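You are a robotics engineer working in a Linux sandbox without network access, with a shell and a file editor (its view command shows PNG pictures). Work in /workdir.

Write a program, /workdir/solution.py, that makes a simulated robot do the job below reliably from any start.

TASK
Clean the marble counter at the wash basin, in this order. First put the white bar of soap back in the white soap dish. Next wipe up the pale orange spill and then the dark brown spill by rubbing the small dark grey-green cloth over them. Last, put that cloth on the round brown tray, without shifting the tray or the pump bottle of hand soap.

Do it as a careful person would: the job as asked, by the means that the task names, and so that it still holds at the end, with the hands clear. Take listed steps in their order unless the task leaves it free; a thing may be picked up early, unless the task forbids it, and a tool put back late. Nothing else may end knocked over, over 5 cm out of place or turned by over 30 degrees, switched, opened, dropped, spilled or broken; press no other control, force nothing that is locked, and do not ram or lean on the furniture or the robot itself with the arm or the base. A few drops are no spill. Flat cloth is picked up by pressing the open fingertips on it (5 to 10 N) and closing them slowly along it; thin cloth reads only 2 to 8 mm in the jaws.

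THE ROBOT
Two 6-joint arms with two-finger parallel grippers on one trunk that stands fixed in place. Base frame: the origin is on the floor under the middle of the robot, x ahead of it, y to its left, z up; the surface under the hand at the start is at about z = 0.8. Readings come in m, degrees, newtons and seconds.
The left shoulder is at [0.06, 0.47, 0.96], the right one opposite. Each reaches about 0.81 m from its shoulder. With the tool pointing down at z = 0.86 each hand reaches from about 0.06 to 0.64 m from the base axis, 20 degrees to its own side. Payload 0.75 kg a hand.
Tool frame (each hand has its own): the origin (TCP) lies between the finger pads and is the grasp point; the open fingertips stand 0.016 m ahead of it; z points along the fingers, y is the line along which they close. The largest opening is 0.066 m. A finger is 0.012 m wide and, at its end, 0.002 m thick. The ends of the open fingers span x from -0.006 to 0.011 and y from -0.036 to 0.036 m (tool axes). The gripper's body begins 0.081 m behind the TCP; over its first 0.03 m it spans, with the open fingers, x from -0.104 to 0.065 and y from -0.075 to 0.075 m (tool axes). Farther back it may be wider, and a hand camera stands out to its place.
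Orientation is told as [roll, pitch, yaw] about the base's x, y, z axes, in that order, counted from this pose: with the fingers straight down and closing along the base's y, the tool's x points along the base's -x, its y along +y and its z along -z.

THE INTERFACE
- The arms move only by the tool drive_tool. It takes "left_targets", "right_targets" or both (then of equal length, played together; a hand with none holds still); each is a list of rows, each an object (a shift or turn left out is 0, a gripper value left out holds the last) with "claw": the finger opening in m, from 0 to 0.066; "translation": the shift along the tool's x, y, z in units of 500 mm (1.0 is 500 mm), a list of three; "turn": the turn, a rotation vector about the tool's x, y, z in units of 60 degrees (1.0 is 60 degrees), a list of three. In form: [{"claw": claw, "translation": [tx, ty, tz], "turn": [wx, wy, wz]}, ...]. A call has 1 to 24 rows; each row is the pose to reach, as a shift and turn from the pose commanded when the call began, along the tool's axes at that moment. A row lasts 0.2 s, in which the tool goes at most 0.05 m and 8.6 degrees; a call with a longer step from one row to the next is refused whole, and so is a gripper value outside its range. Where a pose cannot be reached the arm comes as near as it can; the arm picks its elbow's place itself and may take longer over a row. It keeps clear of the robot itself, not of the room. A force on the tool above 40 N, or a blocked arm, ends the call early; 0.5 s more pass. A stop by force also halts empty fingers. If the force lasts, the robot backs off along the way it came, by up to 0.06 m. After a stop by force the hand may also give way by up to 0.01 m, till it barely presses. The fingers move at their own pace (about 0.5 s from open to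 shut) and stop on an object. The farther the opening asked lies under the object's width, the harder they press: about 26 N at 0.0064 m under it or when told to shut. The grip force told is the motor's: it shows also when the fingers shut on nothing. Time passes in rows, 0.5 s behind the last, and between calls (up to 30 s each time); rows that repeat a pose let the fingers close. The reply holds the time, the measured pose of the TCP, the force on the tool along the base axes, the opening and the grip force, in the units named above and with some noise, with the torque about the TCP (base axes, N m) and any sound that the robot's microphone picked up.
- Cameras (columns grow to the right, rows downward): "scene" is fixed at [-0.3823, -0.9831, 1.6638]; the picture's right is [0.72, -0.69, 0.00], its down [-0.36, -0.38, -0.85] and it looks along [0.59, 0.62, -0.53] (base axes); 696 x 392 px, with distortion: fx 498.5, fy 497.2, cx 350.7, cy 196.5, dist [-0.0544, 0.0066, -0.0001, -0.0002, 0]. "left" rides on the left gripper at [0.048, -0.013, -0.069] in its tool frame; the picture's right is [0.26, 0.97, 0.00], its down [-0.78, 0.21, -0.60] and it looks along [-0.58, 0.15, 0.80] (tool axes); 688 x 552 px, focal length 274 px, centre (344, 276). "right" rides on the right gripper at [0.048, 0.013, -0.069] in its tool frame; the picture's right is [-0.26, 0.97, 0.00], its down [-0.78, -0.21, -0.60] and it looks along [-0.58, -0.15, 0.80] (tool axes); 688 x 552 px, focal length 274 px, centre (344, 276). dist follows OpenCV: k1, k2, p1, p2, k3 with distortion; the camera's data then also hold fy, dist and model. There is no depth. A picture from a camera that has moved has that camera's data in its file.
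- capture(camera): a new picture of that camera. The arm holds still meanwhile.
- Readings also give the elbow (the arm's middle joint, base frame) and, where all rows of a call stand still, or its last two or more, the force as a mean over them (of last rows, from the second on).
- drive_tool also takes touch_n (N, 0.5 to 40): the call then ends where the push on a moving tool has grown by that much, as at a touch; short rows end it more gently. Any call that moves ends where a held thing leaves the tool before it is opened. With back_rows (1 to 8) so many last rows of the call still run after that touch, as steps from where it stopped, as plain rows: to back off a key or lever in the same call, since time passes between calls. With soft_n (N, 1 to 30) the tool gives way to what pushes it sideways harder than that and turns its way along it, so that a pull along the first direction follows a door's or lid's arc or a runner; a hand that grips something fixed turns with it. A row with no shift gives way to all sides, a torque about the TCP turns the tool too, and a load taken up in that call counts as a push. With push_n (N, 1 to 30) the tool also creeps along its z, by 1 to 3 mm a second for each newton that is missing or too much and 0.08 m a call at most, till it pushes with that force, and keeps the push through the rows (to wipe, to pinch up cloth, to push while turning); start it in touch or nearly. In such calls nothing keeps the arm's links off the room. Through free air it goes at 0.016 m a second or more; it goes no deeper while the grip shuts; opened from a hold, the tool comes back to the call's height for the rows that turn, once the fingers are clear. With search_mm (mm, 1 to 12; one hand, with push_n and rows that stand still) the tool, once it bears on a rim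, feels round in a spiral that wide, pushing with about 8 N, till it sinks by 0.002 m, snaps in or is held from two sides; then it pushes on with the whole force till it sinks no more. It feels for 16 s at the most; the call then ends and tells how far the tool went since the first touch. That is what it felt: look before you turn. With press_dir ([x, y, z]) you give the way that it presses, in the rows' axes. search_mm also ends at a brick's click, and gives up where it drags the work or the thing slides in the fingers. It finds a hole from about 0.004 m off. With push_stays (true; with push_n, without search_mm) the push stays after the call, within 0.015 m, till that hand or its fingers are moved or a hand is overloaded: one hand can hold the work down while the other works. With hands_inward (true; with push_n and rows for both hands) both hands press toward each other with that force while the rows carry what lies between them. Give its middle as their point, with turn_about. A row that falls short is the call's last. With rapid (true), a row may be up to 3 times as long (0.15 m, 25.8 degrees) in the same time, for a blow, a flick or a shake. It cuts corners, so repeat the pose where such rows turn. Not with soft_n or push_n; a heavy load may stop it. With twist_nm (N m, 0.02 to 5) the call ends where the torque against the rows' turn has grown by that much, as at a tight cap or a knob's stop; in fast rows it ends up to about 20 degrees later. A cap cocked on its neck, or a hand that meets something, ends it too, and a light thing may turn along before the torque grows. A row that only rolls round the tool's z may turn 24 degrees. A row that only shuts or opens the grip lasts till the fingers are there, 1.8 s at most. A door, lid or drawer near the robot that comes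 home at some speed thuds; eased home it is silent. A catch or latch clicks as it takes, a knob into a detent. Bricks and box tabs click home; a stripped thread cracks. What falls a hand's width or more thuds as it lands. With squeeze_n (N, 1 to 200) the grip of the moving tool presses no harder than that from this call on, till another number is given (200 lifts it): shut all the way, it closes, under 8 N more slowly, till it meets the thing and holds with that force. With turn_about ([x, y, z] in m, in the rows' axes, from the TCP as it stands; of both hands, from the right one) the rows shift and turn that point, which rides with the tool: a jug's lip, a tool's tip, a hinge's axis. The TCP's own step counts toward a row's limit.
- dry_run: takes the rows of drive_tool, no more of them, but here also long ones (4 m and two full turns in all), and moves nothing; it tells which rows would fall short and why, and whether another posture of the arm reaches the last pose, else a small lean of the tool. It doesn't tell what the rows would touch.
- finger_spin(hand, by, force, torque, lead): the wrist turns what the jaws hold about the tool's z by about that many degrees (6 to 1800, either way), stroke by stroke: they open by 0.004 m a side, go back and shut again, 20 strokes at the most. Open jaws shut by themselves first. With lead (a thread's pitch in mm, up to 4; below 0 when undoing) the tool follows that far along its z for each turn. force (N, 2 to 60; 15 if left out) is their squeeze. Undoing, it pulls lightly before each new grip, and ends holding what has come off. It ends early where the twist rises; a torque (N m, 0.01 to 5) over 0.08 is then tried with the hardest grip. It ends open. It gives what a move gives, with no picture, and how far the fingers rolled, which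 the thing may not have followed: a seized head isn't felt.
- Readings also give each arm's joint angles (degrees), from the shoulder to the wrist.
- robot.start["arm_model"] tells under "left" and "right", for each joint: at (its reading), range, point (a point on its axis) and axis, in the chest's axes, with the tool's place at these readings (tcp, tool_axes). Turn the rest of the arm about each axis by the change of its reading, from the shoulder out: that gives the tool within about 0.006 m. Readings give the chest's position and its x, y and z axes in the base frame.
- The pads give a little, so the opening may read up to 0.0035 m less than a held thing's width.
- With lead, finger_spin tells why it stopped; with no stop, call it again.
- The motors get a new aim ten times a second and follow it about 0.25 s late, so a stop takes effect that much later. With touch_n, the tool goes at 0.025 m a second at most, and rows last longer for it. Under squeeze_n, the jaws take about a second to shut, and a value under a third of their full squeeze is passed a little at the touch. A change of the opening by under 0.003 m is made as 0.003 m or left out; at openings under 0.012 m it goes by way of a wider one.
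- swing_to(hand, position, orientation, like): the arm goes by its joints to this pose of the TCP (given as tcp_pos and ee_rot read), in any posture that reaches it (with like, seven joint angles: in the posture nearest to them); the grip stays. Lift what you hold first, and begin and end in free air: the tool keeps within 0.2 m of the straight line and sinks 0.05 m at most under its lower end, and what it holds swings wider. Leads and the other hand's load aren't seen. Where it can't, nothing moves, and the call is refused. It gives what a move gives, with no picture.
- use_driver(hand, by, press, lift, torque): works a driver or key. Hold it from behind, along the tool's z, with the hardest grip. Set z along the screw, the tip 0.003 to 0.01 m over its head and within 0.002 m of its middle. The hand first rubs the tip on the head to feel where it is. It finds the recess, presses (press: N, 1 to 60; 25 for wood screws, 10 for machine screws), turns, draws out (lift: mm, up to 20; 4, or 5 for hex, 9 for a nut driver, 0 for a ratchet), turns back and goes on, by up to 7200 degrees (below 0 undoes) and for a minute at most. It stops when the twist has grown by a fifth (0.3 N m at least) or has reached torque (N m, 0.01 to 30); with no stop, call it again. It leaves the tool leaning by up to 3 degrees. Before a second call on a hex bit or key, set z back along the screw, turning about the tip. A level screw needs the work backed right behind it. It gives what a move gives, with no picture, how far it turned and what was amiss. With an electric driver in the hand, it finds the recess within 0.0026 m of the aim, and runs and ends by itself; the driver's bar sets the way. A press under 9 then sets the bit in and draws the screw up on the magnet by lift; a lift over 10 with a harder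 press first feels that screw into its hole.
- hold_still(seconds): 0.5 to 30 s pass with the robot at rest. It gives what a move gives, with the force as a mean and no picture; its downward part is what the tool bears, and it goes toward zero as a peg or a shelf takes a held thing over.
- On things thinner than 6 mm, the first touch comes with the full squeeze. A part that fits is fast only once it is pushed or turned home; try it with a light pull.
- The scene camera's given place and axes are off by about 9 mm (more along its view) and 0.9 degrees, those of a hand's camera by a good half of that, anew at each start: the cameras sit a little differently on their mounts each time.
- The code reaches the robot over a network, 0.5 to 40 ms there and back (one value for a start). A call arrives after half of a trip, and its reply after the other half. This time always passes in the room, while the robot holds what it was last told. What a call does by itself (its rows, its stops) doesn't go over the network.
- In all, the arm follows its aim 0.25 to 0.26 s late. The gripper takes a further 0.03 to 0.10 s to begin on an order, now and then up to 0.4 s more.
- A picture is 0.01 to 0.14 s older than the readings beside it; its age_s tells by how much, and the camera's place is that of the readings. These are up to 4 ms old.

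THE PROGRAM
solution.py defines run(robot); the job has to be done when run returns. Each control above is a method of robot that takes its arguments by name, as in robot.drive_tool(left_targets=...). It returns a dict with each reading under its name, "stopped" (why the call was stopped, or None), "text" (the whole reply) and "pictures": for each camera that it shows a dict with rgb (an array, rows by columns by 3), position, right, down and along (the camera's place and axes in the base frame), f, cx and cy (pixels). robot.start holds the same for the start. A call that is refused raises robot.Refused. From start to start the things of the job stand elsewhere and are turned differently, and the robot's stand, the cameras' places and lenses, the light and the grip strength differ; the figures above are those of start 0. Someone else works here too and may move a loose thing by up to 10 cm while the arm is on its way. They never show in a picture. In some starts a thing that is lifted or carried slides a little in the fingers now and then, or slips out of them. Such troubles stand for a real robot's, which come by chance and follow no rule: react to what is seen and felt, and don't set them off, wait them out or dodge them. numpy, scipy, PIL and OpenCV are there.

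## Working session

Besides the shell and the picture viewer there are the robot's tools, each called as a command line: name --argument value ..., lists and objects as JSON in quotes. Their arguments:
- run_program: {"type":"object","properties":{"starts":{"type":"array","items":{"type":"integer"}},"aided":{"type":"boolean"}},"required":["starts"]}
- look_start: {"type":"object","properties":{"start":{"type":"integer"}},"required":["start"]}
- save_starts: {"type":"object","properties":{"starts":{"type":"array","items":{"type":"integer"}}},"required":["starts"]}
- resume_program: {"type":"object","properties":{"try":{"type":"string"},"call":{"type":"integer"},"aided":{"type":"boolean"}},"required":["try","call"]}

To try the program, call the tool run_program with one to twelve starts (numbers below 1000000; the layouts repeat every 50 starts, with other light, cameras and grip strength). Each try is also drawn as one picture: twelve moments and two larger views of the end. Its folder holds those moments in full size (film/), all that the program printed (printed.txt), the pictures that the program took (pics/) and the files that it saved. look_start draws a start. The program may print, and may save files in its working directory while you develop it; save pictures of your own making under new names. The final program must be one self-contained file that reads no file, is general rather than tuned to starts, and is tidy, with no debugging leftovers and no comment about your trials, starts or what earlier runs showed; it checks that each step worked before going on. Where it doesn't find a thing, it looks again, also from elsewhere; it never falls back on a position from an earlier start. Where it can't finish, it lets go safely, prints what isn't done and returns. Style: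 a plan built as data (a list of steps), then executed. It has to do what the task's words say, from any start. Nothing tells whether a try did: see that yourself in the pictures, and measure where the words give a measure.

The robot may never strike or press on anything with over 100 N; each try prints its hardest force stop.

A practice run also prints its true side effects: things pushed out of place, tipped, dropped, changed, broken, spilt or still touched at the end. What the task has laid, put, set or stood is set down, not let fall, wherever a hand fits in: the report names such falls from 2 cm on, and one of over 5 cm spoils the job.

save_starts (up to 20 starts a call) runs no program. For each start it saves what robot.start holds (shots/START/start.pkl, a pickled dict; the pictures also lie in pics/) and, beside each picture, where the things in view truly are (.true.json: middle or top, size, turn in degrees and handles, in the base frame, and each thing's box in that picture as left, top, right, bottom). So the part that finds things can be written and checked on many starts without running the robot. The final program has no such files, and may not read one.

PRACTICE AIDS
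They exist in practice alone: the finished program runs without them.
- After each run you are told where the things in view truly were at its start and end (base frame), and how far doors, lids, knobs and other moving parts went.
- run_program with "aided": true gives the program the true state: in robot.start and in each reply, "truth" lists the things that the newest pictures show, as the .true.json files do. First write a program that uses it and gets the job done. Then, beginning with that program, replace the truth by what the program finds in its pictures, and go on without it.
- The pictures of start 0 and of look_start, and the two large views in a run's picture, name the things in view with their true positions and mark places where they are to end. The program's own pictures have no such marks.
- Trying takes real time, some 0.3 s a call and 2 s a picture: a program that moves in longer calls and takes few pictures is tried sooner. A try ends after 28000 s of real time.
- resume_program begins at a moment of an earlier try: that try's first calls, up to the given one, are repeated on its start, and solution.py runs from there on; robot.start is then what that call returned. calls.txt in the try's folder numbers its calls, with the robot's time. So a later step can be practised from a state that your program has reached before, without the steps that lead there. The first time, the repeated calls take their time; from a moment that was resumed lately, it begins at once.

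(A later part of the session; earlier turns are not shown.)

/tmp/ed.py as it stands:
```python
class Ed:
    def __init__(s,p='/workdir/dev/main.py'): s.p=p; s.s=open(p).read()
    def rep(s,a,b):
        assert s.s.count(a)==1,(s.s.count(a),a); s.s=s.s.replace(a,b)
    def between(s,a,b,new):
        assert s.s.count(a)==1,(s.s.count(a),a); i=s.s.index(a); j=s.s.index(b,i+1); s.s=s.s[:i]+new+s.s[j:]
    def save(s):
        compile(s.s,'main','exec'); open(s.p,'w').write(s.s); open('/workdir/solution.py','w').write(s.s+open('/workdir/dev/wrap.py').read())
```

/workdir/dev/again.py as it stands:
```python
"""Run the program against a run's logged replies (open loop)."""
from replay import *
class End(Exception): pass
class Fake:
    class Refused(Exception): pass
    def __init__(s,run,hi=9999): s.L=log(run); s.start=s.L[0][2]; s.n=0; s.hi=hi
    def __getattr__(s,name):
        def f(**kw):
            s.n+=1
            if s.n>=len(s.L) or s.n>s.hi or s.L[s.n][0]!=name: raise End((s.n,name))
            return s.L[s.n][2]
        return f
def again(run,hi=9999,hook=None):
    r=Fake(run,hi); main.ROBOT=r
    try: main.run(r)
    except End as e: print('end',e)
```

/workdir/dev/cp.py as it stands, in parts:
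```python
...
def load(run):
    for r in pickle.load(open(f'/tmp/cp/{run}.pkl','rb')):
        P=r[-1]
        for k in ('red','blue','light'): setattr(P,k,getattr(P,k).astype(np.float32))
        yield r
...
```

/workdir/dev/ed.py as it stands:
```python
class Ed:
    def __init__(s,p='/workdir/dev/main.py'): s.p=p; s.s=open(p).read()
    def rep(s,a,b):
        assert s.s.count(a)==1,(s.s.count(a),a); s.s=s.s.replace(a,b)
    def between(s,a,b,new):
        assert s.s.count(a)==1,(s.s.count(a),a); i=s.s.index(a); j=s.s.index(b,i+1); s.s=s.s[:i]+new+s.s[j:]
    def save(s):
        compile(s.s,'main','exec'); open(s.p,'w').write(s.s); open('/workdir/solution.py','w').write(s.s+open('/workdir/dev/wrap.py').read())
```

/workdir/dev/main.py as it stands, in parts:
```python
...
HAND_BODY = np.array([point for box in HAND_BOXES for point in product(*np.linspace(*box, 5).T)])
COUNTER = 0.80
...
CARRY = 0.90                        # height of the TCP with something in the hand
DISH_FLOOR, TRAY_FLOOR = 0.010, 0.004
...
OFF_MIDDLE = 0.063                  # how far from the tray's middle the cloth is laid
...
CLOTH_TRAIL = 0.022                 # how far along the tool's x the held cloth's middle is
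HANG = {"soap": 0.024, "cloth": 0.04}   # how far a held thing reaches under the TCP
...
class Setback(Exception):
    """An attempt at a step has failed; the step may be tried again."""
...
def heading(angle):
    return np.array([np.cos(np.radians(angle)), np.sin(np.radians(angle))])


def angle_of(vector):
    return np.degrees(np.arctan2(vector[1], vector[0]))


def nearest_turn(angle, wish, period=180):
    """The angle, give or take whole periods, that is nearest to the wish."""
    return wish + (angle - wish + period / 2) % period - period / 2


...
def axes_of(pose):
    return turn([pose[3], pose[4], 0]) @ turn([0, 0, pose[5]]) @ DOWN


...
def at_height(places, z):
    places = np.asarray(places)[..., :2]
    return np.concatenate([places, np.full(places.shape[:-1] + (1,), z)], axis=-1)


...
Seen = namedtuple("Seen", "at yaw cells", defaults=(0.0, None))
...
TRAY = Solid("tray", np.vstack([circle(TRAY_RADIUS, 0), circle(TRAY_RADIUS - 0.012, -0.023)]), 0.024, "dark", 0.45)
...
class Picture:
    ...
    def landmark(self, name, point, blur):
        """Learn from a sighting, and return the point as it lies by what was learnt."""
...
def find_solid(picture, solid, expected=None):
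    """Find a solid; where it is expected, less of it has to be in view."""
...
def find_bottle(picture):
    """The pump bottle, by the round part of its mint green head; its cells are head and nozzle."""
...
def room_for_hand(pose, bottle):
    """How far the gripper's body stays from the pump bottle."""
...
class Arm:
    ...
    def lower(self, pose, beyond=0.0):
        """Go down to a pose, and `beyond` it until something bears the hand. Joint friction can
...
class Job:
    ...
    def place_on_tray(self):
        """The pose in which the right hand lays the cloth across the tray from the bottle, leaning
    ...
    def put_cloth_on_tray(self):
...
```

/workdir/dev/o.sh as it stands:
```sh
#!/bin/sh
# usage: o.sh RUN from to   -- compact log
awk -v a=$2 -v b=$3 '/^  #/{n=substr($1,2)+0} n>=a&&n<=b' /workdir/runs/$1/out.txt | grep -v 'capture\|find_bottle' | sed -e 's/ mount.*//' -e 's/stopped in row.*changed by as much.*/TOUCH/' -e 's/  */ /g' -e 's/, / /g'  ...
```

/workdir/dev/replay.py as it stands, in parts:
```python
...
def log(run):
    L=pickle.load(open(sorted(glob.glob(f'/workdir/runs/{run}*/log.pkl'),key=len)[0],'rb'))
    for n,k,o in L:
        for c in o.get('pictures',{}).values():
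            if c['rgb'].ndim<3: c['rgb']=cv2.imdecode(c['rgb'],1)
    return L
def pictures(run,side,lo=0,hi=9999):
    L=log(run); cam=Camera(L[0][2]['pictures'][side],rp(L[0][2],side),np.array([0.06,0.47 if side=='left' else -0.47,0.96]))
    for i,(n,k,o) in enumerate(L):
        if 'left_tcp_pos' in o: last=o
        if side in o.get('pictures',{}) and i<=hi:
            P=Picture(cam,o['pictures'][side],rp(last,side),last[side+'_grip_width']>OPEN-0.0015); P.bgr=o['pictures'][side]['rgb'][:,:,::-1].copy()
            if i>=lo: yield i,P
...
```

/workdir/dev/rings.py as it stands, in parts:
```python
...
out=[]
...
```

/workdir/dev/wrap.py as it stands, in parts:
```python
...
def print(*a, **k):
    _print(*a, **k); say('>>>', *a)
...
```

```bash
cd /workdir; cat > /tmp/e1.py <<'EOF'
from ed import Ed
e=Ed()
e.rep('''            at = at_height(cells.mean(0), z)
            if in_view > 0.97:
                at = picture.landmark("cloth", at, 0.005)
            return Seen(at, cells=cells - cells.mean(0) + at[:2])
''','''            return Seen(at_height(cells.mean(0), z), cells=cells)
''')
e.save()
EOF
dev/py /tmp/e1.py; cat > dev/seq.py <<'EOF'
import sys,re
code={'find_solid tray':'T','find_solid dish':'D','find_solid soap':'S','find_spill pale':'O','find_spill dark':'B','find_cloth':'C','soap_on_dish':'N','stains':'W','held_soap':'H'}
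for run in sys.argv[1:]:
    s=''
    for l in open(f'/workdir/runs/{run}/out.txt'):
        t=l.strip()
        if t.startswith('>>>'): s+='!'
        if 'capture' in t: s+=' '
        for k,c in code.items():
            if t.startswith(k): s+=(c.lower() if t.endswith('None') else c)+('*' if k=='stains' and '[]' not in t else '')
    print(run[4:].ljust(8),s)
EOF
python dev/seq.py $(cd runs; ls -d 014_* 015_* | grep -v 18); dev/o.sh 015_start61 22 48
```

```text
start12   OB OB T T D D D D sn S S S S! S S S S HD DN OB C C C  W W C T C C C  TC!
start14   OB OB t T T D D D D sn S S S S Hd HD DN OB C C C  W W C T C C C  TC!
start16   oB OB OB T T D D D D sn S S S S HD DN OB C C C  W W C T C C C  TC!
start17   Ob oB OB OB t T T D D D D sn S S S S Hd HD DN OB C C C  W W C T C C C  TC!
start2    Ob OB OB T T D D D D sn S S S S! S S S S HD DN OB C C C  W W C T C C C  TC!
start4    Ob OB OB T T d D D D D sn S S S S HD DN OB C C C  W W c C T C C C  TC!
start5    OB OB T T d D D D D D sn S S S s s! S S S S Hd Hd! D D D D S S S S HD DN OB C C C  W W C T C C C  TC!
start50   OB OB T T D D D D D sn S S S S Hd HD DN OB C C C  W W C T C C C  TC!
start69   OB OB T T d d d D D D D sn S S S S HD DN OB C C C  W W C T C C C  TC!
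start8    Ob oB OB OB T T D D D D sn S S S S Hd HD DN OB C C C  W W C T C C C  TC!
start9    oB Ob OB OB T T D D D D sn S S S S S S HD DN OB C C C  W W C T C C C  TC!
start5    OB OB T T d D D D D D sn S S S S HD DN OB C C C  W W C T C C C  TC!
start51   OB OB T T D D D D sn S S S S HD DN OB C C C  W W C T C C C  TC!
start53   OB OB T T D D D D sn S S S S HD DN OB C C C  W W C T C C C  TC!
start55   OB OB T T d D D D D sn S S S S S HD DN OB C C C  W W C T C C C  TC!
start56   oB Ob OB OB t t T T D D D D sn S S S S HD DN OB C C C  W W C T C C C  TC!
start57   Ob oB OB OB T T d d D D D D sn S S S S HD DN OB C C C  W W C T C C C  TC!
start60   OB OB T T D D D D sn S S S S HD DN OB C C C  W W C T C C C  TC!
start61   OB OB T T d D D D D sn S S S s s! S S S S HD DN OB C C C  W W C T C C C C  TC!
start63   OB OB T T d D D D D S S S S HD DN OB C C C  W W c C T C C C  TC!
start65   OB OB T T d d D D D D sn S S S S HD DN OB C C C  W W C T C C C  TC!
start68   OB OB T T d d D D D D sn S S S S HD DN OB C C C  W W C T C C C  TC!
 #22 t25.8 drive r 8 [0.5484 -0.4695 1.0694] [-1.8 -1.3 60.0] F [-1.8 0.3 -8.9] w 0.066 
 #23 t28.7 drive r 12 [0.5165 -0.5509 1.0751] [0.8 -2.8 -9.6] F [25.5 -4.8 10.4] w 0.066 
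 find_solid soap None
 soap_on_dish None
 #25 t31.4 drive r 7 [0.4158 -0.3431 1.087] [0.3 15.5 19.9] F [-11.6 -4.9 -11.0] w 0.066 
 find_solid soap [ 0.4277 -0.3725 0.815 ] 16.5 err [-0.1 -0.3 5.3 0. 0.8 0.3]
 #27 t33.2 drive r 4 [0.4271 -0.3676 0.969] [0.2 0.5 21.9] F [16.8 5.0 2.9] w 0.066 
 find_solid soap [ 0.4277 -0.3718 0.815 ] 16.6 err [-0.1 -0.3 5.3 0. 0.8 0.3]
 #29 t34.8 drive r 3 [0.4291 -0.371 0.9143] [-0.5 -2.5 22.0] F [3.5 1.7 7.3] w 0.066 
 find_solid soap [ 0.4281 -0.3709 0.815 ] 16.4 err [-0.1 -0.4 5.4 0.1 0.7 0.4]
 #31 t36.2 drive r 3 [0.4297 -0.3707 0.8642] [-0.2 -0.4 21.5] F [2.9 0.3 6.8] w 0.066 
 find_solid soap None
 #33 t37.3 drive r 2 [0.4218 -0.3724 0.8766] [0.1 2.2 21.8] F [-1.9 -1.1 -10.2] w 0.066 
 find_solid soap None
>>> put the soap in the soap dish: the soap isnt where it was seen
 #35 t39.6 drive r 7 [0.428 -0.3727 1.0795] [0.0 1.7 22.0] F [-4.4 -0.9 -10.5] w 0.066 
 #36 t41.0 drive r 4 [0.3328 -0.397 1.0875] [0.6 -9.1 14.8] F [12.8 3.8 8.7] w 0.066 
 find_solid soap [ 0.3969 -0.4509 0.815 ] 17.4 err [-0.2 -0.4 5.4 0.1 0.7 0.4]
 #38 t43.0 drive r 5 [0.395 -0.4501 0.9783] [-0.5 -2.1 22.5] F [1.1 0.9 7.4] w 0.066 
 find_solid soap [ 0.3952 -0.4505 0.815 ] 17.4 err [-0.1 -0.4 5.4 0.2 0.7 0.4]
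 #40 t44.6 drive r 3 [0.3973 -0.4501 0.9052] [-0.5 0.0 23.0] F [2.8 0.8 6.9] w 0.066 
 find_solid soap [ 0.3955 -0.4495 0.815 ] 17.1 err [-0.1 -0.4 5.5 0.3 0.6 0.5]
 #42 t46.0 drive r 2 [0.3952 -0.4494 0.8636] [-0.5 -0.3 22.6] F [3.3 -1.2 6.5] w 0.066 
 find_solid soap [ 0.3955 -0.4491 0.815 ] 17.1 err [-0.2 -0.4 5.6 0.4 0.6 0.6]
 #44 t47.2 drive r 2 [0.3964 -0.4494 0.8516] [-0.9 -0.1 22.7] F [3.4 -0.4 8.0] w 0.066 
 #45 t49.0 drive r 6 {touch_n: 6} [0.396 -0.4488 0.8229] [-0.8 0.1 22.7] F [3.6 0.2 6.8] w 0.066 
 #46 t50.3 drive r 3 [0.3959 -0.4489 0.8224] [-0.8 0.1 22.7] F [0.6 -0.2 5.9] w 0.0537 
 #47 t51.4 drive r 3 [0.3864 -0.4508 0.8887] [-0.1 2.5 22.8] F [-0.9 0.6 -10.6] w 0.0532 
 #48 t53.7 drive r 9 [0.5435 -0.3714 0.8995] [0.4 -0.4 54.7] F [-22.3 -4.3 -2.9] w 0.0532 
```

```bash
cd /workdir; python - <<'EOF'
import json,glob
f=sorted(glob.glob('shots/0/**/*scene*.true.json',recursive=True))[0]
d=json.load(open(f))
for x in (d if isinstance(d,list) else d.get('things',d)):
    s=json.dumps(x)
    if 'tray' in s or 'goal' in s or 'dish' in s: print(s[:420])
if isinstance(d,dict): print(d.keys())
EOF
cat > /tmp/v.py <<'EOF'
from again import *
import io,contextlib
for run in ('015_start5','015_start61','015_start57','015_start60'):
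    L=log(run); got=[]
    for i,P in pictures(run,'right',5,20):
        t,b=find_solid(P,TRAY),find_bottle(P)
        if t and b: got=(t,b)
    tray,bottle=got
    toward = angle_of(bottle.at - tray.at)
    print(run,tray.at,bottle.at,toward)
    for lean in (22,26,30):
        s=''
        for off in (0.063,0.055,0.048,0.04):
            turned = np.r_[lean * heading(toward - 90), toward + 90]
            place = tray.at[:2] - off * heading(toward) + CLOTH_TRAIL * heading(turned[2])
            pose = np.r_[place, COUNTER + TRAY_FLOOR + HANG["cloth"], turned]
            body = pose[:3] + HAND_BODY @ axes_of(pose).T
            s+='  %.3f: %.3f (up %.3f, low %.3f)'%(off,room_for_hand(pose,bottle),room_for_hand(np.r_[pose[:2],CARRY,pose[3:]],bottle),body[:,2].min())
        print('  ',lean,s)
EOF
dev/py /tmp/v.py
```

```text
{"name": "soap dish", "top": [0.556, -0.529, 0.81], "size": [0.091, 0.056], "yaw": -75.0}
{"name": "round tray", "top": [0.38, -0.22, 0.804], "size": [0.17, 0.17], "yaw": -90.0}
{"name": "round tray", "centre": [0.38, -0.22, 0.812], "size": [0.278, 0.278, 0.024], "yaw": -90.0, "tilt": 0, "foot_top_z": [0.8, 0.824], "box": [309, 227, 412, 293]}
{"name": "soap dish", "centre": [0.556, -0.529, 0.812], "size": [0.125, 0.09, 0.024], "yaw": -75.0, "tilt": 0, "foot_top_z": [0.8, 0.824], "box": [468, 265, 521, 300]}
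dict_keys(['time_s', 'things'])
015_start5 [ 0.4227 -0.2225  0.824 ] [ 0.4601 -0.1794  0.99  ] 49.00598372120665
   22   0.063: 0.037 (up 0.039, low 0.814)  0.055: 0.029 (up 0.031, low 0.814)  0.048: 0.022 (up 0.024, low 0.814)  0.040: 0.014 (up 0.016, low 0.814)
   26   0.063: 0.043 (up 0.044, low 0.812)  0.055: 0.035 (up 0.036, low 0.812)  0.048: 0.028 (up 0.029, low 0.812)  0.040: 0.020 (up 0.021, low 0.812)
   30   0.063: 0.044 (up 0.044, low 0.810)  0.055: 0.036 (up 0.036, low 0.810)  0.048: 0.029 (up 0.029, low 0.810)  0.040: 0.021 (up 0.021, low 0.810)
015_start61 [ 0.4184 -0.1706  0.824 ] [ 0.465  -0.1425  0.99  ] 31.025075559312647
   22   0.063: 0.035 (up 0.041, low 0.814)  0.055: 0.027 (up 0.033, low 0.814)  0.048: 0.020 (up 0.026, low 0.814)  0.040: 0.012 (up 0.018, low 0.814)
   26   0.063: 0.041 (up 0.041, low 0.812)  0.055: 0.033 (up 0.033, low 0.812)  0.048: 0.026 (up 0.026, low 0.812)  0.040: 0.018 (up 0.019, low 0.812)
   30   0.063: 0.042 (up 0.042, low 0.810)  0.055: 0.034 (up 0.034, low 0.810)  0.048: 0.027 (up 0.027, low 0.810)  0.040: 0.019 (up 0.019, low 0.810)
015_start57 [ 0.3791 -0.2706  0.824 ] [ 0.4205 -0.2413  0.99  ] 35.20757241894135
   22   0.063: 0.031 (up 0.028, low 0.814)  0.055: 0.023 (up 0.021, low 0.814)  0.048: 0.016 (up 0.014, low 0.814)  0.040: 0.008 (up 0.007, low 0.814)
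   26   0.063: 0.037 (up 0.034, low 0.812)  0.055: 0.029 (up 0.026, low 0.812)  0.048: 0.022 (up 0.020, low 0.812)  0.040: 0.014 (up 0.012, low 0.812)
   30   0.063: 0.038 (up 0.038, low 0.810)  0.055: 0.030 (up 0.030, low 0.810)  0.048: 0.023 (up 0.023, low 0.810)  0.040: 0.015 (up 0.015, low 0.810)
015_start60 [ 0.4007 -0.1651  0.824 ] [ 0.4398 -0.1308  0.99  ] 41.22665801084992
   22   0.063: 0.032 (up 0.039, low 0.814)  0.055: 0.024 (up 0.031, low 0.814)  0.048: 0.017 (up 0.024, low 0.814)  0.040: 0.009 (up 0.016, low 0.814)
   26   0.063: 0.038 (up 0.039, low 0.812)  0.055: 0.030 (up 0.031, low 0.812)  0.048: 0.023 (up 0.024, low 0.812)  0.040: 0.015 (up 0.016, low 0.812)
   30   0.063: 0.039 (up 0.039, low 0.810)  0.055: 0.031 (up 0.031, low 0.810)  0.048: 0.024 (up 0.024, low 0.810)  0.040: 0.016 (up 0.016, low 0.810)
```

```bash
cd /workdir; cat > /tmp/e1.py <<'EOF'
from ed import Ed
e=Ed()
e.between('''    def place_on_tray(self):''','''    def put_cloth_on_tray(self):''','''    def place_on_tray(self):
        """The pose in which the right hand lays the cloth as near to the tray's middle as the bottle
        allows, leaning away from the bottle and turning its narrow side to it, and the pose from
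        which it goes there."""
        toward = angle_of(self.bottle.at - self.tray.at)
        turned = np.r_[TRAY_LEAN * heading(toward - 90), nearest_turn(toward + 90, self.right.aim[5])]
        for off_middle in OFF_MIDDLE:
            place = self.tray.at[:2] - off_middle * heading(toward) + CLOTH_TRAIL * heading(turned[2])
            pose = np.r_[place, COUNTER + TRAY_FLOOR + HANG["cloth"], turned]
            if room_for_hand(pose, self.bottle) > 0.028:
                return pose, np.r_[place - 0.06 * heading(toward), CARRY, turned]
        raise Setback("there is no room for the hand beside the pump bottle")

''')
e.rep('''OFF_MIDDLE = 0.063                  # how far from the tray's middle the cloth is laid
''','''OFF_MIDDLE = np.linspace(0.048, 0.075, 10)   # how far from the tray's middle the cloth may be laid
TRAY_LEAN = 26                      # of a hand at the tray, away from the bottle
''')
e.rep("pose = np.r_[cloth.at, 22 * heading(","pose = np.r_[cloth.at, TRAY_LEAN * heading(")
e.save()
EOF
dev/py /tmp/e1.py; awk 'length>118{print FILENAME": "FNR": "length}' dev/main.py; python -m pyflakes dev/main.py 2>&1 | head; python - <<'EOF'
import re,ast
s=open('/workdir/dev/main.py').read(); t=ast.parse(s)
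names=set()
for n in ast.walk(t):
    if isinstance(n,(ast.FunctionDef,ast.ClassDef)): names.add(n.name)
    if isinstance(n,ast.Name) and isinstance(n.ctx,ast.Store): names.add(n.id)
    if isinstance(n,ast.Attribute) and isinstance(n.ctx,ast.Store): names.add(n.attr)
    if isinstance(n,ast.alias): names.add(n.asname or n.name)
print([n for n in names if len(re.findall(r'\b'+n+r'\b',s))<2])
EOF
```

```text
dev/main.py: 298: 121
python3.13: No module named pyflakes
[]
```

```bash
cd /workdir; cat > /tmp/e1.py <<'EOF'
from ed import Ed
e=Ed()
e.rep('''        self.marble = (np.abs(red) < 0.07) & (blue < 0.08) & (blue > 0.1 * np.minimum(light, 0) - 0.08) & (light > -0.95)
''','''        self.marble = (np.abs(red) < 0.07) & (light > -0.95)
        self.marble &= (blue < 0.08) & (blue > 0.1 * np.minimum(light, 0) - 0.08)   # shade is a little yellow
''')
e.save()
EOF
dev/py /tmp/e1.py
```

```text
(no output)
```

run_program --starts '[20,21,22,23,24,25,26,27,28,29,30,31]'

```text
start 20: the program ran to its end; ended at 237 s after 137 calls; force stops 0; side effects: none; picture: runs/016_start20/film.png
truly, at the start (base frame, m): bar of soap middle [0.261, -0.466, 0.815], turned -149.0 degrees; soap dish top [0.521, -0.544, 0.81], turned 176.0 degrees; cleaning cloth middle [0.695, 0.461, 0.81], its own corners [[0.642, 0.516, 0.818], [0.648, 0.525, 0.822], [0.726, 0.519, 0.803], [0.723, 0.514, 0.801]], 18% lying open; round tray top [0.38, -0.22, 0.804], turned -90.0 degrees; soap pump middle [0.419, -0.193, 0.98], slid to -0.0 (shut 0.0, open 0.012); pump collar middle [0.42, -0.195, 0.883], turned -90.0 degrees; hand soap bottle middle [0.42, -0.195, 0.871], turned -90.0 degrees; round tray middle [0.38, -0.22, 0.812], turned -90.0 degrees; sponge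 middle [0.67, -0.33, 0.816]; soap dish middle [0.521, -0.544, 0.812], turned 176.0 degrees
truly, at the end (base frame, m): bar of soap middle [0.52, -0.543, 0.824], turned 176.0 degrees; soap dish top [0.521, -0.544, 0.81], turned 176.0 degrees; cleaning cloth middle [0.336, -0.251, 0.825], its own corners [[0.297, -0.195, 0.823], [0.302, -0.183, 0.833], [0.342, -0.229, 0.805], [0.349, -0.241, 0.805]], 14% lying open; round tray top [0.38, -0.22, 0.804], turned -90.0 degrees; soap pump middle [0.419, -0.193, 0.98], slid to -0.0 (shut 0.0, open 0.012); pump collar middle [0.42, -0.195, 0.883], turned -90.0 degrees; hand soap bottle middle [0.42, -0.195, 0.871], turned -90.0 degrees; round tray middle [0.38, -0.22, 0.812], turned -90.0 degrees; soap dish middle [0.521, -0.544, 0.812], turned 176.0 degrees; left towel ring middle [0.404, 0.444, 0.657], turned to 0.0 degrees (shut 0.0, open 90.0); sponge middle [0.67, -0.33, 0.816]; toothbrush middle [0.69, -0.52, 0.808], turned -82.0 degrees
truly, parts that move: soap pump slides from 0 (shut) to 12 (open) mm: -0 at the start, -0 to -0 on the way, -0 at the end; left towel ring turns from 0 (shut) to 90 (open) degrees: 0 at the start, 0 to 0 on the way, 0 at the end; right towel ring turns from 0 (shut) to 90 (open) degrees: 0 at the start, 0 to 0 on the way, 0 at the end; tap temperature swivel turns from -40 (shut) to 40 (open) degrees: 14 at the start, 14 to 14 on the way, 14 at the end; tap lever turns from 0 (shut) to 25 (open) degrees: -0 at the start, -0 to -0 on the way, -0 at the end; pop-up waste slides from 0 (shut) to 11 (open) mm: -0 at the start, -0 to -0 on the way, -0 at the end
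The job is done.

start 21: the program ran to its end; ended at 244 s after 144 calls; force stops 0; side effects: none; picture: runs/016_start21/film.png
truly, at the start (base frame, m): bar of soap middle [0.266, -0.506, 0.815], turned 5.0 degrees; soap dish top [0.553, -0.591, 0.81], turned 0.0 degrees; cleaning cloth middle [0.695, 0.411, 0.81], its own corners [[0.642, 0.466, 0.818], [0.648, 0.475, 0.822], [0.726, 0.469, 0.803], [0.723, 0.464, 0.801]], 18% lying open; round tray top [0.38, -0.27, 0.804], turned -90.0 degrees; soap pump middle [0.419, -0.243, 0.98], slid to -0.0 (shut 0.0, open 0.012); pump collar middle [0.42, -0.245, 0.883], turned -90.0 degrees; hand soap bottle middle [0.42, -0.245, 0.871], turned -90.0 degrees; round tray middle [0.38, -0.27, 0.812], turned -90.0 degrees; sponge middle [0.67, -0.38, 0.816]
truly, at the end (base frame, m): bar of soap middle [0.551, -0.589, 0.824], turned 0.0 degrees; soap dish top [0.553, -0.591, 0.81], turned 0.0 degrees; cleaning cloth middle [0.334, -0.305, 0.825], its own corners [[0.275, -0.266, 0.83], [0.283, -0.252, 0.834], [0.349, -0.282, 0.805], [0.339, -0.282, 0.805]], 14% lying open; round tray top [0.38, -0.27, 0.804], turned -90.0 degrees; soap pump middle [0.419, -0.243, 0.98], slid to -0.0 (shut 0.0, open 0.012); pump collar middle [0.42, -0.245, 0.883], turned -90.0 degrees; hand soap bottle middle [0.42, -0.245, 0.871], turned -90.0 degrees; round tray middle [0.38, -0.27, 0.812], turned -90.0 degrees; soap dish middle [0.553, -0.591, 0.812], turned 0.0 degrees; sponge middle [0.67, -0.38, 0.816]; left towel ring middle [0.404, 0.394, 0.657], turned to 0.0 degrees (shut 0.0, open 90.0)
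truly, parts that move: soap pump slides from 0 (shut) to 12 (open) mm: -0 at the start, -0 to -0 on the way, -0 at the end; left towel ring turns from 0 (shut) to 90 (open) degrees: 0 at the start, 0 to 0 on the way, 0 at the end; right towel ring turns from 0 (shut) to 90 (open) degrees: 0 at the start, 0 to 0 on the way, 0 at the end; tap lever turns from 0 (shut) to 25 (open) degrees: -0 at the start, -0 to -0 on the way, -0 at the end; tap temperature swivel turns from -40 (shut) to 40 (open) degrees: 14 at the start, 14 to 14 on the way, 14 at the end; pop-up waste slides from 0 (shut) to 11 (open) mm: -0 at the start, -0 to -0 on the way, -0 at the end
The job is done.

start 22: the program ran to its end; ended at 240 s after 142 calls; force stops 0; side effects: none; picture: runs/016_start22/film.png
truly, at the start (base frame, m): bar of soap middle [0.402, -0.564, 0.815], turned 22.0 degrees; soap dish top [0.518, -0.484, 0.81], turned 89.0 degrees; cleaning cloth middle [0.695, 0.461, 0.81], its own corners [[0.642, 0.516, 0.818], [0.648, 0.525, 0.822], [0.726, 0.519, 0.803], [0.723, 0.514, 0.801]], 18% lying open; round tray top [0.38, -0.22, 0.804], turned -90.0 degrees; soap pump middle [0.419, -0.193, 0.98], slid to -0.0 (shut 0.0, open 0.012); pump collar middle [0.42, -0.195, 0.883], turned -90.0 degrees; hand soap bottle middle [0.42, -0.195, 0.871], turned -90.0 degrees; round tray middle [0.38, -0.22, 0.812], turned -90.0 degrees; soap dish middle [0.518, -0.484, 0.812], turned 89.0 degrees; sponge middle [0.67, -0.33, 0.816]; top drawer unit drawer middle [0.382, -0.463, 0.657], slid to 0.0 (shut 0.0, open 0.333)
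truly, at the end (base frame, m): bar of soap middle [0.515, -0.488, 0.824], turned 90.0 degrees; soap dish top [0.518, -0.484, 0.81], turned 89.0 degrees; cleaning cloth middle [0.333, -0.254, 0.822], its own corners [[0.276, -0.212, 0.821], [0.284, -0.2, 0.82], [0.358, -0.22, 0.805], [0.35, -0.224, 0.805]], 15% lying open; round tray top [0.38, -0.22, 0.804], turned -90.0 degrees; soap pump middle [0.419, -0.193, 0.98], slid to -0.0 (shut 0.0, open 0.012); pump collar middle [0.42, -0.195, 0.883], turned -90.0 degrees; hand soap bottle middle [0.42, -0.195, 0.871], turned -90.0 degrees; soap dish middle [0.518, -0.484, 0.812], turned 89.0 degrees; round tray middle [0.38, -0.22, 0.812], turned -90.0 degrees; sponge middle [0.67, -0.33, 0.816]; left towel ring middle [0.404, 0.444, 0.657], turned to 0.0 degrees (shut 0.0, open 90.0); top drawer unit drawer middle [0.382, -0.463, 0.657], slid to 0.0 (shut 0.0, open 0.333); toothbrush middle [0.69, -0.52, 0.808], turned -82.0 degrees
truly, parts that move: soap pump slides from 0 (shut) to 12 (open) mm: -0 at the start, -0 to -0 on the way, -0 at the end; top drawer unit drawer slides from 0 (shut) to 333 (open) mm: 0 at the start, 0 to 0 on the way, 0 at the end; left towel ring turns from 0 (shut) to 90 (open) degrees: 0 at the start, 0 to 0 on the way, 0 at the end; tap lever turns from 0 (shut) to 25 (open) degrees: -0 at the start, -0 to -0 on the way, -0 at the end; tap temperature swivel turns from -40 (shut) to 40 (open) degrees: 14 at the start, 14 to 14 on the way, 14 at the end; pop-up waste slides from 0 (shut) to 11 (open) mm: -0 at the start, -0 to -0 on the way, -0 at the end
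The job is done.

start 23: the program ran to its end; ended at 247 s after 141 calls; force stops 0; side effects: none; picture: runs/016_start23/film.png
truly, at the start (base frame, m): bar of soap middle [0.38, -0.447, 0.815], turned 154.0 degrees; soap dish top [0.573, -0.46, 0.81], turned 171.0 degrees; cleaning cloth middle [0.744, 0.511, 0.81], its own corners [[0.692, 0.567, 0.818], [0.698, 0.575, 0.822], [0.776, 0.57, 0.803], [0.773, 0.564, 0.801]], 18% lying open; round tray top [0.43, -0.17, 0.804], turned -90.0 degrees; soap pump middle [0.469, -0.143, 0.98], slid to -0.0 (shut 0.0, open 0.012); pump collar middle [0.47, -0.145, 0.883], turned -90.0 degrees; hand soap bottle middle [0.47, -0.145, 0.871], turned -90.0 degrees; round tray middle [0.43, -0.17, 0.812], turned -90.0 degrees; soap dish middle [0.573, -0.46, 0.812], turned 171.0 degrees; sponge middle [0.72, -0.28, 0.816]
truly, at the end (base frame, m): bar of soap middle [0.576, -0.461, 0.824], turned 171.0 degrees; soap dish top [0.573, -0.46, 0.81], turned 171.0 degrees; cleaning cloth middle [0.376, -0.213, 0.825], its own corners [[0.332, -0.166, 0.837], [0.343, -0.152, 0.835], [0.387, -0.176, 0.805], [0.387, -0.191, 0.805]], 14% lying open; round tray top [0.43, -0.17, 0.804], turned -90.0 degrees; soap pump middle [0.469, -0.143, 0.98], slid to -0.0 (shut 0.0, open 0.012); pump collar middle [0.47, -0.145, 0.883], turned -90.0 degrees; soap dish middle [0.573, -0.46, 0.812], turned 171.0 degrees; hand soap bottle middle [0.47, -0.145, 0.871], turned -90.0 degrees; round tray middle [0.43, -0.17, 0.812], turned -90.0 degrees; left towel ring middle [0.454, 0.494, 0.657], turned to 0.0 degrees (shut 0.0, open 90.0)
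truly, parts that move: soap pump slides from 0 (shut) to 12 (open) mm: -0 at the start, -0 to -0 on the way, -0 at the end; left towel ring turns from 0 (shut) to 90 (open) degrees: 0 at the start, 0 to 0 on the way, 0 at the end; right towel ring turns from 0 (shut) to 90 (open) degrees: 0 at the start, 0 to 0 on the way, 0 at the end; tap lever turns from 0 (shut) to 25 (open) degrees: -0 at the start, -0 to -0 on the way, -0 at the end; tap temperature swivel turns from -40 (shut) to 40 (open) degrees: 14 at the start, 14 to 14 on the way, 14 at the end; pop-up waste slides from 0 (shut) to 11 (open) mm: -0 at the start, -0 to -0 on the way, -0 at the end
The job is done.

start 24: the program ran to its end; ended at 245 s after 140 calls; force stops 0; side effects: none; picture: runs/016_start24/film.png
truly, at the start (base frame, m): bar of soap middle [0.378, -0.489, 0.815], turned 108.0 degrees; soap dish top [0.501, -0.464, 0.81], turned 10.0 degrees; cleaning cloth middle [0.695, 0.461, 0.81], its own corners [[0.642, 0.516, 0.818], [0.648, 0.525, 0.822], [0.726, 0.519, 0.803], [0.723, 0.514, 0.801]], 18% lying open; round tray top [0.38, -0.22, 0.804], turned -90.0 degrees; soap pump middle [0.419, -0.193, 0.98], slid to -0.0 (shut 0.0, open 0.012); pump collar middle [0.42, -0.195, 0.883], turned -90.0 degrees; hand soap bottle middle [0.42, -0.195, 0.871], turned -90.0 degrees; soap dish middle [0.501, -0.464, 0.812], turned 10.0 degrees; round tray middle [0.38, -0.22, 0.812], turned -90.0 degrees; sponge middle [0.67, -0.33, 0.816]; toothbrush middle [0.69, -0.52, 0.808], turned -82.0 degrees; nail brush middle [0.8, -0.34, 0.817], turned -75.0 degrees; plastic cup middle [0.79, -0.5, 0.85], turned -90.0 degrees
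truly, at the end (base frame, m): bar of soap middle [0.499, -0.464, 0.824], turned 12.0 degrees; soap dish top [0.501, -0.464, 0.81], turned 10.0 degrees; cleaning cloth middle [0.331, -0.236, 0.823], its own corners [[0.283, -0.188, 0.814], [0.288, -0.177, 0.825], [0.366, -0.195, 0.806], [0.36, -0.198, 0.805]], 15% lying open; round tray top [0.38, -0.22, 0.804], turned -90.0 degrees; soap pump middle [0.419, -0.193, 0.98], slid to -0.0 (shut 0.0, open 0.012); pump collar middle [0.42, -0.195, 0.883], turned -90.0 degrees; soap dish middle [0.501, -0.464, 0.812], turned 10.0 degrees; hand soap bottle middle [0.42, -0.195, 0.871], turned -90.0 degrees; round tray middle [0.38, -0.22, 0.812], turned -90.0 degrees; sponge middle [0.67, -0.33, 0.816]; left towel ring middle [0.404, 0.444, 0.657], turned to 0.0 degrees (shut 0.0, open 90.0); toothbrush middle [0.69, -0.52, 0.808], turned -82.0 degrees
truly, parts that move: soap pump slides from 0 (shut) to 12 (open) mm: -0 at the start, -0 to -0 on the way, -0 at the end; left towel ring turns from 0 (shut) to 90 (open) degrees: 0 at the start, 0 to 0 on the way, 0 at the end; tap lever turns from 0 (shut) to 25 (open) degrees: -0 at the start, -0 to -0 on the way, -0 at the end; tap temperature swivel turns from -40 (shut) to 40 (open) degrees: 14 at the start, 14 to 14 on the way, 14 at the end; pop-up waste slides from 0 (shut) to 11 (open) mm: -0 at the start, -0 to -0 on the way, -0 at the end
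The job is done.

start 25: the program ran to its end; ended at 248 s after 140 calls; force stops 0; side effects: none; picture: runs/016_start25/film.png
truly, at the start (base frame, m): bar of soap middle [0.287, -0.534, 0.815], turned -122.0 degrees; soap dish top [0.508, -0.494, 0.81], turned 98.0 degrees; cleaning cloth middle [0.695, 0.411, 0.81], its own corners [[0.642, 0.466, 0.818], [0.648, 0.475, 0.822], [0.726, 0.469, 0.803], [0.723, 0.464, 0.801]], 18% lying open; round tray top [0.38, -0.27, 0.804], turned -90.0 degrees; soap pump middle [0.419, -0.243, 0.98], slid to -0.0 (shut 0.0, open 0.012); pump collar middle [0.42, -0.245, 0.883], turned -90.0 degrees; hand soap bottle middle [0.42, -0.245, 0.871], turned -90.0 degrees; soap dish middle [0.508, -0.494, 0.812], turned 98.0 degrees; round tray middle [0.38, -0.27, 0.812], turned -90.0 degrees; sponge middle [0.67, -0.38, 0.816]; top drawer unit drawer middle [0.382, -0.513, 0.657], slid to 0.0 (shut 0.0, open 0.333); toothbrush middle [0.69, -0.57, 0.808], turned -82.0 degrees; nail brush middle [0.8, -0.39, 0.817], turned -75.0 degrees; plastic cup middle [0.79, -0.55, 0.85], turned -90.0 degrees
truly, at the end (base frame, m): bar of soap middle [0.503, -0.497, 0.824], turned -81.0 degrees; soap dish top [0.507, -0.494, 0.81], turned 97.0 degrees; cleaning cloth middle [0.325, -0.291, 0.823], its own corners [[0.261, -0.274, 0.827], [0.264, -0.26, 0.829], [0.334, -0.272, 0.805], [0.327, -0.269, 0.805]], 14% lying open; round tray top [0.38, -0.27, 0.804], turned -90.0 degrees; soap pump middle [0.419, -0.243, 0.98], slid to -0.0 (shut 0.0, open 0.012); pump collar middle [0.42, -0.245, 0.883], turned -90.0 degrees; hand soap bottle middle [0.42, -0.245, 0.871], turned -90.0 degrees; round tray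 middle [0.38, -0.27, 0.812], turned -90.0 degrees; soap dish middle [0.507, -0.494, 0.812], turned 97.0 degrees; sponge middle [0.67, -0.38, 0.816]; left towel ring middle [0.404, 0.394, 0.657], turned to 0.0 degrees (shut 0.0, open 90.0); top drawer unit drawer middle [0.382, -0.513, 0.657], slid to 0.0 (shut 0.0, open 0.333)
truly, parts that move: soap pump slides from 0 (shut) to 12 (open) mm: -0 at the start, -0 to -0 on the way, -0 at the end; top drawer unit drawer slides from 0 (shut) to 333 (open) mm: 0 at the start, 0 to 0 on the way, 0 at the end; left towel ring turns from 0 (shut) to 90 (open) degrees: 0 at the start, 0 to 0 on the way, 0 at the end; second drawer unit drawer slides from 0 (shut) to 333 (open) mm: 0 at the start, 0 to 0 on the way, 0 at the end; tap lever turns from 0 (shut) to 25 (open) degrees: -0 at the start, -0 to -0 on the way, -0 at the end; pop-up waste slides from 0 (shut) to 11 (open) mm: -0 at the start, -0 to -0 on the way, -0 at the end
The job is done.

start 26: the program ran to its end; ended at 252 s after 143 calls; force stops 0; side effects: none; picture: runs/016_start26/film.png
truly, at the start (base frame, m): bar of soap middle [0.388, -0.437, 0.815], turned -46.0 degrees; soap dish top [0.569, -0.428, 0.81], turned 16.0 degrees; cleaning cloth middle [0.695, 0.511, 0.81], its own corners [[0.642, 0.566, 0.818], [0.648, 0.575, 0.822], [0.726, 0.569, 0.803], [0.723, 0.564, 0.801]], 18% lying open; round tray top [0.38, -0.17, 0.804], turned -90.0 degrees; soap pump middle [0.419, -0.143, 0.98], slid to -0.0 (shut 0.0, open 0.012); pump collar middle [0.42, -0.145, 0.883], turned -90.0 degrees; hand soap bottle middle [0.42, -0.145, 0.871], turned -90.0 degrees; round tray middle [0.38, -0.17, 0.812], turned -90.0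 degrees; soap dish middle [0.569, -0.428, 0.812], turned 16.0 degrees
truly, at the end (base frame, m): bar of soap middle [0.568, -0.427, 0.824], turned 17.0 degrees; soap dish top [0.569, -0.428, 0.81], turned 16.0 degrees; cleaning cloth middle [0.335, -0.199, 0.823], its own corners [[0.28, -0.16, 0.821], [0.283, -0.149, 0.831], [0.361, -0.158, 0.806], [0.359, -0.165, 0.805]], 15% lying open; round tray top [0.38, -0.17, 0.804], turned -90.0 degrees; soap pump middle [0.419, -0.143, 0.98], slid to -0.0 (shut 0.0, open 0.012); pump collar middle [0.42, -0.145, 0.883], turned -90.0 degrees; soap dish middle [0.569, -0.428, 0.812], turned 16.0 degrees; hand soap bottle middle [0.42, -0.145, 0.871], turned -90.0 degrees; round tray middle [0.38, -0.17, 0.812], turned -90.0 degrees; left towel ring middle [0.404, 0.494, 0.657], turned to 0.0 degrees (shut 0.0, open 90.0); sponge middle [0.67, -0.28, 0.816]; toothbrush middle [0.69, -0.47, 0.808], turned -82.0 degrees
truly, parts that move: soap pump slides from 0 (shut) to 12 (open) mm: -0 at the start, -0 to -0 on the way, -0 at the end; left towel ring turns from 0 (shut) to 90 (open) degrees: 0 at the start, 0 to 0 on the way, 0 at the end; tap lever turns from 0 (shut) to 25 (open) degrees: -0 at the start, -0 to -0 on the way, -0 at the end; tap temperature swivel turns from -40 (shut) to 40 (open) degrees: 14 at the start, 14 to 14 on the way, 14 at the end; pop-up waste slides from 0 (shut) to 11 (open) mm: -0 at the start, -0 to -0 on the way, -0 at the end
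The job is done.

start 27: the program ran to its end; ended at 240 s after 140 calls; force stops 0; side effects: none; picture: runs/016_start27/film.png
truly, at the start (base frame, m): bar of soap middle [0.349, -0.43, 0.815], turned -174.0 degrees; soap dish top [0.515, -0.435, 0.81], turned 156.0 degrees; cleaning cloth middle [0.695, 0.511, 0.81], its own corners [[0.642, 0.566, 0.818], [0.648, 0.575, 0.822], [0.726, 0.569, 0.803], [0.723, 0.564, 0.801]], 18% lying open; round tray top [0.38, -0.17, 0.804], turned -90.0 degrees; soap pump middle [0.419, -0.143, 0.98], slid to -0.0 (shut 0.0, open 0.012); pump collar middle [0.42, -0.145, 0.883], turned -90.0 degrees; hand soap bottle middle [0.42, -0.145, 0.871], turned -90.0 degrees; round tray middle [0.38, -0.17, 0.812], turned -90.0 degrees; soap dish middle [0.515, -0.435, 0.812], turned 156.0 degrees
truly, at the end (base frame, m): bar of soap middle [0.515, -0.432, 0.824], turned 155.0 degrees; soap dish top [0.515, -0.435, 0.81], turned 156.0 degrees; cleaning cloth middle [0.343, -0.205, 0.821], its own corners [[0.292, -0.15, 0.82], [0.302, -0.14, 0.82], [0.367, -0.165, 0.805], [0.353, -0.181, 0.805]], 16% lying open; round tray top [0.38, -0.17, 0.804], turned -90.0 degrees; soap pump middle [0.419, -0.143, 0.98], slid to -0.0 (shut 0.0, open 0.012); pump collar middle [0.42, -0.145, 0.883], turned -90.0 degrees; soap dish middle [0.515, -0.435, 0.812], turned 156.0 degrees; hand soap bottle middle [0.42, -0.145, 0.871], turned -90.0 degrees; round tray middle [0.38, -0.17, 0.812], turned -90.0 degrees; left towel ring middle [0.404, 0.494, 0.657], turned to 0.0 degrees (shut 0.0, open 90.0); sponge middle [0.67, -0.28, 0.816]; toothbrush middle [0.69, -0.47, 0.808], turned -82.0 degrees
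truly, parts that move: soap pump slides from 0 (shut) to 12 (open) mm: -0 at the start, -0 to -0 on the way, -0 at the end; left towel ring turns from 0 (shut) to 90 (open) degrees: 0 at the start, 0 to 0 on the way, 0 at the end; right towel ring turns from 0 (shut) to 90 (open) degrees: 0 at the start, 0 to 0 on the way, 0 at the end; tap lever turns from 0 (shut) to 25 (open) degrees: -0 at the start, -0 to -0 on the way, -0 at the end; tap temperature swivel turns from -40 (shut) to 40 (open) degrees: 14 at the start, 14 to 14 on the way, 14 at the end; pop-up waste slides from 0 (shut) to 11 (open) mm: -0 at the start, -0 to -0 on the way, -0 at the end
The job is done.

start 28: the program ran to its end; ended at 253 s after 145 calls; force stops 0; side effects: none; picture: runs/016_start28/film.png
truly, at the start (base frame, m): bar of soap middle [0.252, -0.553, 0.815], turned 44.0 degrees; soap dish top [0.575, -0.612, 0.81], turned 103.0 degrees; cleaning cloth middle [0.695, 0.411, 0.81], its own corners [[0.642, 0.466, 0.818], [0.648, 0.475, 0.822], [0.726, 0.469, 0.803], [0.723, 0.464, 0.801]], 18% lying open; round tray top [0.38, -0.27, 0.804], turned -90.0 degrees; soap pump middle [0.419, -0.243, 0.98], slid to -0.0 (shut 0.0, open 0.012); pump collar middle [0.42, -0.245, 0.883], turned -90.0 degrees; hand soap bottle middle [0.42, -0.245, 0.871], turned -90.0 degrees; round tray middle [0.38, -0.27, 0.812], turned -90.0 degrees; sponge middle [0.67, -0.38, 0.816]
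truly, at the end (base frame, m): bar of soap middle [0.574, -0.613, 0.824], turned 104.0 degrees; soap dish top [0.575, -0.612, 0.81], turned 103.0 degrees; cleaning cloth middle [0.325, -0.305, 0.825], its own corners [[0.28, -0.255, 0.824], [0.289, -0.241, 0.826], [0.329, -0.274, 0.807], [0.327, -0.274, 0.806]], 14% lying open; round tray top [0.38, -0.27, 0.804], turned -90.0 degrees; soap pump middle [0.419, -0.243, 0.98], slid to -0.0 (shut 0.0, open 0.012); pump collar middle [0.42, -0.245, 0.883], turned -90.0 degrees; hand soap bottle middle [0.42, -0.245, 0.871], turned -90.0 degrees; round tray middle [0.38, -0.27, 0.812], turned -90.0 degrees; soap dish middle [0.575, -0.612, 0.812], turned 103.0 degrees; sponge middle [0.67, -0.38, 0.816]; left towel ring middle [0.404, 0.394, 0.657], turned to 0.0 degrees (shut 0.0, open 90.0); top drawer unit drawer middle [0.382, -0.513, 0.657], slid to 0.0 (shut 0.0, open 0.333)
truly, parts that move: soap pump slides from 0 (shut) to 12 (open) mm: -0 at the start, -0 to -0 on the way, -0 at the end; left towel ring turns from 0 (shut) to 90 (open) degrees: 0 at the start, 0 to 0 on the way, 0 at the end; top drawer unit drawer slides from 0 (shut) to 333 (open) mm: 0 at the start, 0 to 0 on the way, 0 at the end; second drawer unit drawer slides from 0 (shut) to 333 (open) mm: 0 at the start, 0 to 0 on the way, 0 at the end; tap lever turns from 0 (shut) to 25 (open) degrees: -0 at the start, -0 to -0 on the way, -0 at the end; tap temperature swivel turns from -40 (shut) to 40 (open) degrees: 14 at the start, 14 to 14 on the way, 14 at the end; pop-up waste slides from 0 (shut) to 11 (open) mm: -0 at the start, -0 to -0 on the way, -0 at the end
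The job is done.

start 29: the program ran to its end; ended at 243 s after 139 calls; force stops 0; side effects: none; picture: runs/016_start29/film.png
truly, at the start (base frame, m): bar of soap middle [0.393, -0.414, 0.815], turned 172.0 degrees; soap dish top [0.55, -0.422, 0.81], turned 75.0 degrees; cleaning cloth middle [0.695, 0.511, 0.81], its own corners [[0.642, 0.566, 0.818], [0.648, 0.575, 0.822], [0.726, 0.569, 0.803], [0.723, 0.564, 0.801]], 18% lying open; round tray top [0.38, -0.17, 0.804], turned -90.0 degrees; soap pump middle [0.419, -0.143, 0.98], slid to -0.0 (shut 0.0, open 0.012); pump collar middle [0.42, -0.145, 0.883], turned -90.0 degrees; hand soap bottle middle [0.42, -0.145, 0.871], turned -90.0 degrees; round tray middle [0.38, -0.17, 0.812], turned -90.0 degrees; soap dish middle [0.55, -0.422, 0.812], turned 75.0 degrees
truly, at the end (base frame, m): bar of soap middle [0.545, -0.425, 0.824], turned -105.0 degrees; soap dish top [0.55, -0.422, 0.81], turned 75.0 degrees; cleaning cloth middle [0.329, -0.193, 0.824], its own corners [[0.274, -0.159, 0.821], [0.278, -0.147, 0.82], [0.342, -0.149, 0.805], [0.34, -0.161, 0.806]], 14% lying open; round tray top [0.38, -0.17, 0.804], turned -90.0 degrees; pump collar middle [0.42, -0.145, 0.883], turned -90.0 degrees; soap dish middle [0.55, -0.422, 0.812], turned 75.0 degrees; hand soap bottle middle [0.42, -0.145, 0.871], turned -90.0 degrees; round tray middle [0.38, -0.17, 0.812], turned -90.0 degrees; left towel ring middle [0.404, 0.494, 0.657], turned to 0.0 degrees (shut 0.0, open 90.0); sponge middle [0.67, -0.28, 0.816]; toothbrush middle [0.69, -0.47, 0.808], turned -82.0 degrees
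truly, parts that move: soap pump slides from 0 (shut) to 12 (open) mm: -0 at the start, -0 to -0 on the way, -0 at the end; left towel ring turns from 0 (shut) to 90 (open) degrees: 0 at the start, 0 to 0 on the way, 0 at the end; tap lever turns from 0 (shut) to 25 (open) degrees: -0 at the start, -0 to -0 on the way, -0 at the end; pop-up waste slides from 0 (shut) to 11 (open) mm: -0 at the start, -0 to -0 on the way, -0 at the end
The job is done.

start 30: the program ran to its end; ended at 252 s after 150 calls; force stops 0; side effects: none; picture: runs/016_start30/film.png
truly, at the start (base frame, m): bar of soap middle [0.398, -0.557, 0.815], turned 84.0 degrees; soap dish top [0.63, -0.517, 0.81], turned -64.0 degrees; cleaning cloth middle [0.745, 0.461, 0.81], its own corners [[0.692, 0.516, 0.818], [0.698, 0.525, 0.822], [0.776, 0.519, 0.803], [0.773, 0.514, 0.801]], 18% lying open; round tray top [0.43, -0.22, 0.804], turned -90.0 degrees; soap pump middle [0.469, -0.193, 0.98], slid to -0.0 (shut 0.0, open 0.012); pump collar middle [0.47, -0.195, 0.883], turned -90.0 degrees; hand soap bottle middle [0.47, -0.195, 0.871], turned -90.0 degrees; round tray middle [0.43, -0.22, 0.812], turned -90.0 degrees; sponge middle [0.72, -0.33, 0.816]; soap dish middle [0.63, -0.517, 0.812], turned -64.0 degrees
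truly, at the end (base frame, m): bar of soap middle [0.627, -0.516, 0.824], turned 116.0 degrees; soap dish top [0.63, -0.517, 0.81], turned -64.0 degrees; cleaning cloth middle [0.386, -0.257, 0.824], its own corners [[0.335, -0.213, 0.841], [0.348, -0.2, 0.833], [0.402, -0.223, 0.81], [0.399, -0.227, 0.813]], 14% lying open; round tray top [0.43, -0.22, 0.804], turned -90.0 degrees; soap pump middle [0.469, -0.193, 0.98], slid to -0.0 (shut 0.0, open 0.012); pump collar middle [0.47, -0.195, 0.883], turned -90.0 degrees; hand soap bottle middle [0.47, -0.195, 0.871], turned -90.0 degrees; round tray middle [0.43, -0.22, 0.812], turned -90.0 degrees; soap dish middle [0.63, -0.517, 0.812], turned -64.0 degrees; left towel ring middle [0.454, 0.444, 0.657], turned to 0.0 degrees (shut 0.0, open 90.0)
truly, parts that move: soap pump slides from 0 (shut) to 12 (open) mm: -0 at the start, -0 to -0 on the way, -0 at the end; left towel ring turns from 0 (shut) to 90 (open) degrees: 0 at the start, 0 to 0 on the way, 0 at the end; right towel ring turns from 0 (shut) to 90 (open) degrees: 0 at the start, 0 to 0 on the way, 0 at the end; tap lever turns from 0 (shut) to 25 (open) degrees: -0 at the start, -0 to -0 on the way, -0 at the end; pop-up waste slides from 0 (shut) to 11 (open) mm: -0 at the start, -0 to -0 on the way, -0 at the end
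The job is done.

start 31: the program ran to its end; ended at 246 s after 144 calls; force stops 0; side effects: none; picture: runs/016_start31/film.png
truly, at the start (base frame, m): bar of soap middle [0.345, -0.581, 0.815], turned 173.0 degrees; soap dish top [0.508, -0.587, 0.81], turned -143.0 degrees; cleaning cloth middle [0.695, 0.411, 0.81], its own corners [[0.642, 0.466, 0.818], [0.648, 0.475, 0.822], [0.726, 0.469, 0.803], [0.723, 0.464, 0.801]], 18% lying open; round tray top [0.38, -0.27, 0.804], turned -90.0 degrees; soap pump middle [0.419, -0.243, 0.98], slid to -0.0 (shut 0.0, open 0.012); pump collar middle [0.42, -0.245, 0.883], turned -90.0 degrees; hand soap bottle middle [0.42, -0.245, 0.871], turned -90.0 degrees; round tray middle [0.38, -0.27, 0.812], turned -90.0 degrees
truly, at the end (base frame, m): bar of soap middle [0.505, -0.584, 0.824], turned -146.0 degrees; soap dish top [0.508, -0.587, 0.81], turned -143.0 degrees; cleaning cloth middle [0.317, -0.298, 0.821], its own corners [[0.262, -0.255, 0.805], [0.265, -0.245, 0.817], [0.349, -0.256, 0.805], [0.343, -0.257, 0.805]], 17% lying open; round tray top [0.38, -0.27, 0.804], turned -90.0 degrees; pump collar middle [0.42, -0.245, 0.883], turned -90.0 degrees; hand soap bottle middle [0.42, -0.245, 0.871], turned -90.0 degrees; round tray middle [0.38, -0.27, 0.812], turned -90.0 degrees; soap dish middle [0.508, -0.587, 0.812], turned -143.0 degrees; sponge middle [0.67, -0.38, 0.816]; left towel ring middle [0.404, 0.394, 0.657], turned to 0.0 degrees (shut 0.0, open 90.0)
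truly, parts that move: soap pump slides from 0 (shut) to 12 (open) mm: -0 at the start, -0 to -0 on the way, -0 at the end; left towel ring turns from 0 (shut) to 90 (open) degrees: 0 at the start, 0 to 0 on the way, 0 at the end; right towel ring turns from 0 (shut) to 90 (open) degrees: 0 at the start, 0 to 0 on the way, 0 at the end; tap lever turns from 0 (shut) to 25 (open) degrees: -0 at the start, -0 to -0 on the way, -0 at the end; tap temperature swivel turns from -40 (shut) to 40 (open) degrees: 14 at the start, 14 to 14 on the way, 14 at the end; pop-up waste slides from 0 (shut) to 11 (open) mm: -0 at the start, -0 to -0 on the way, -0 at the end
The job is done.
```

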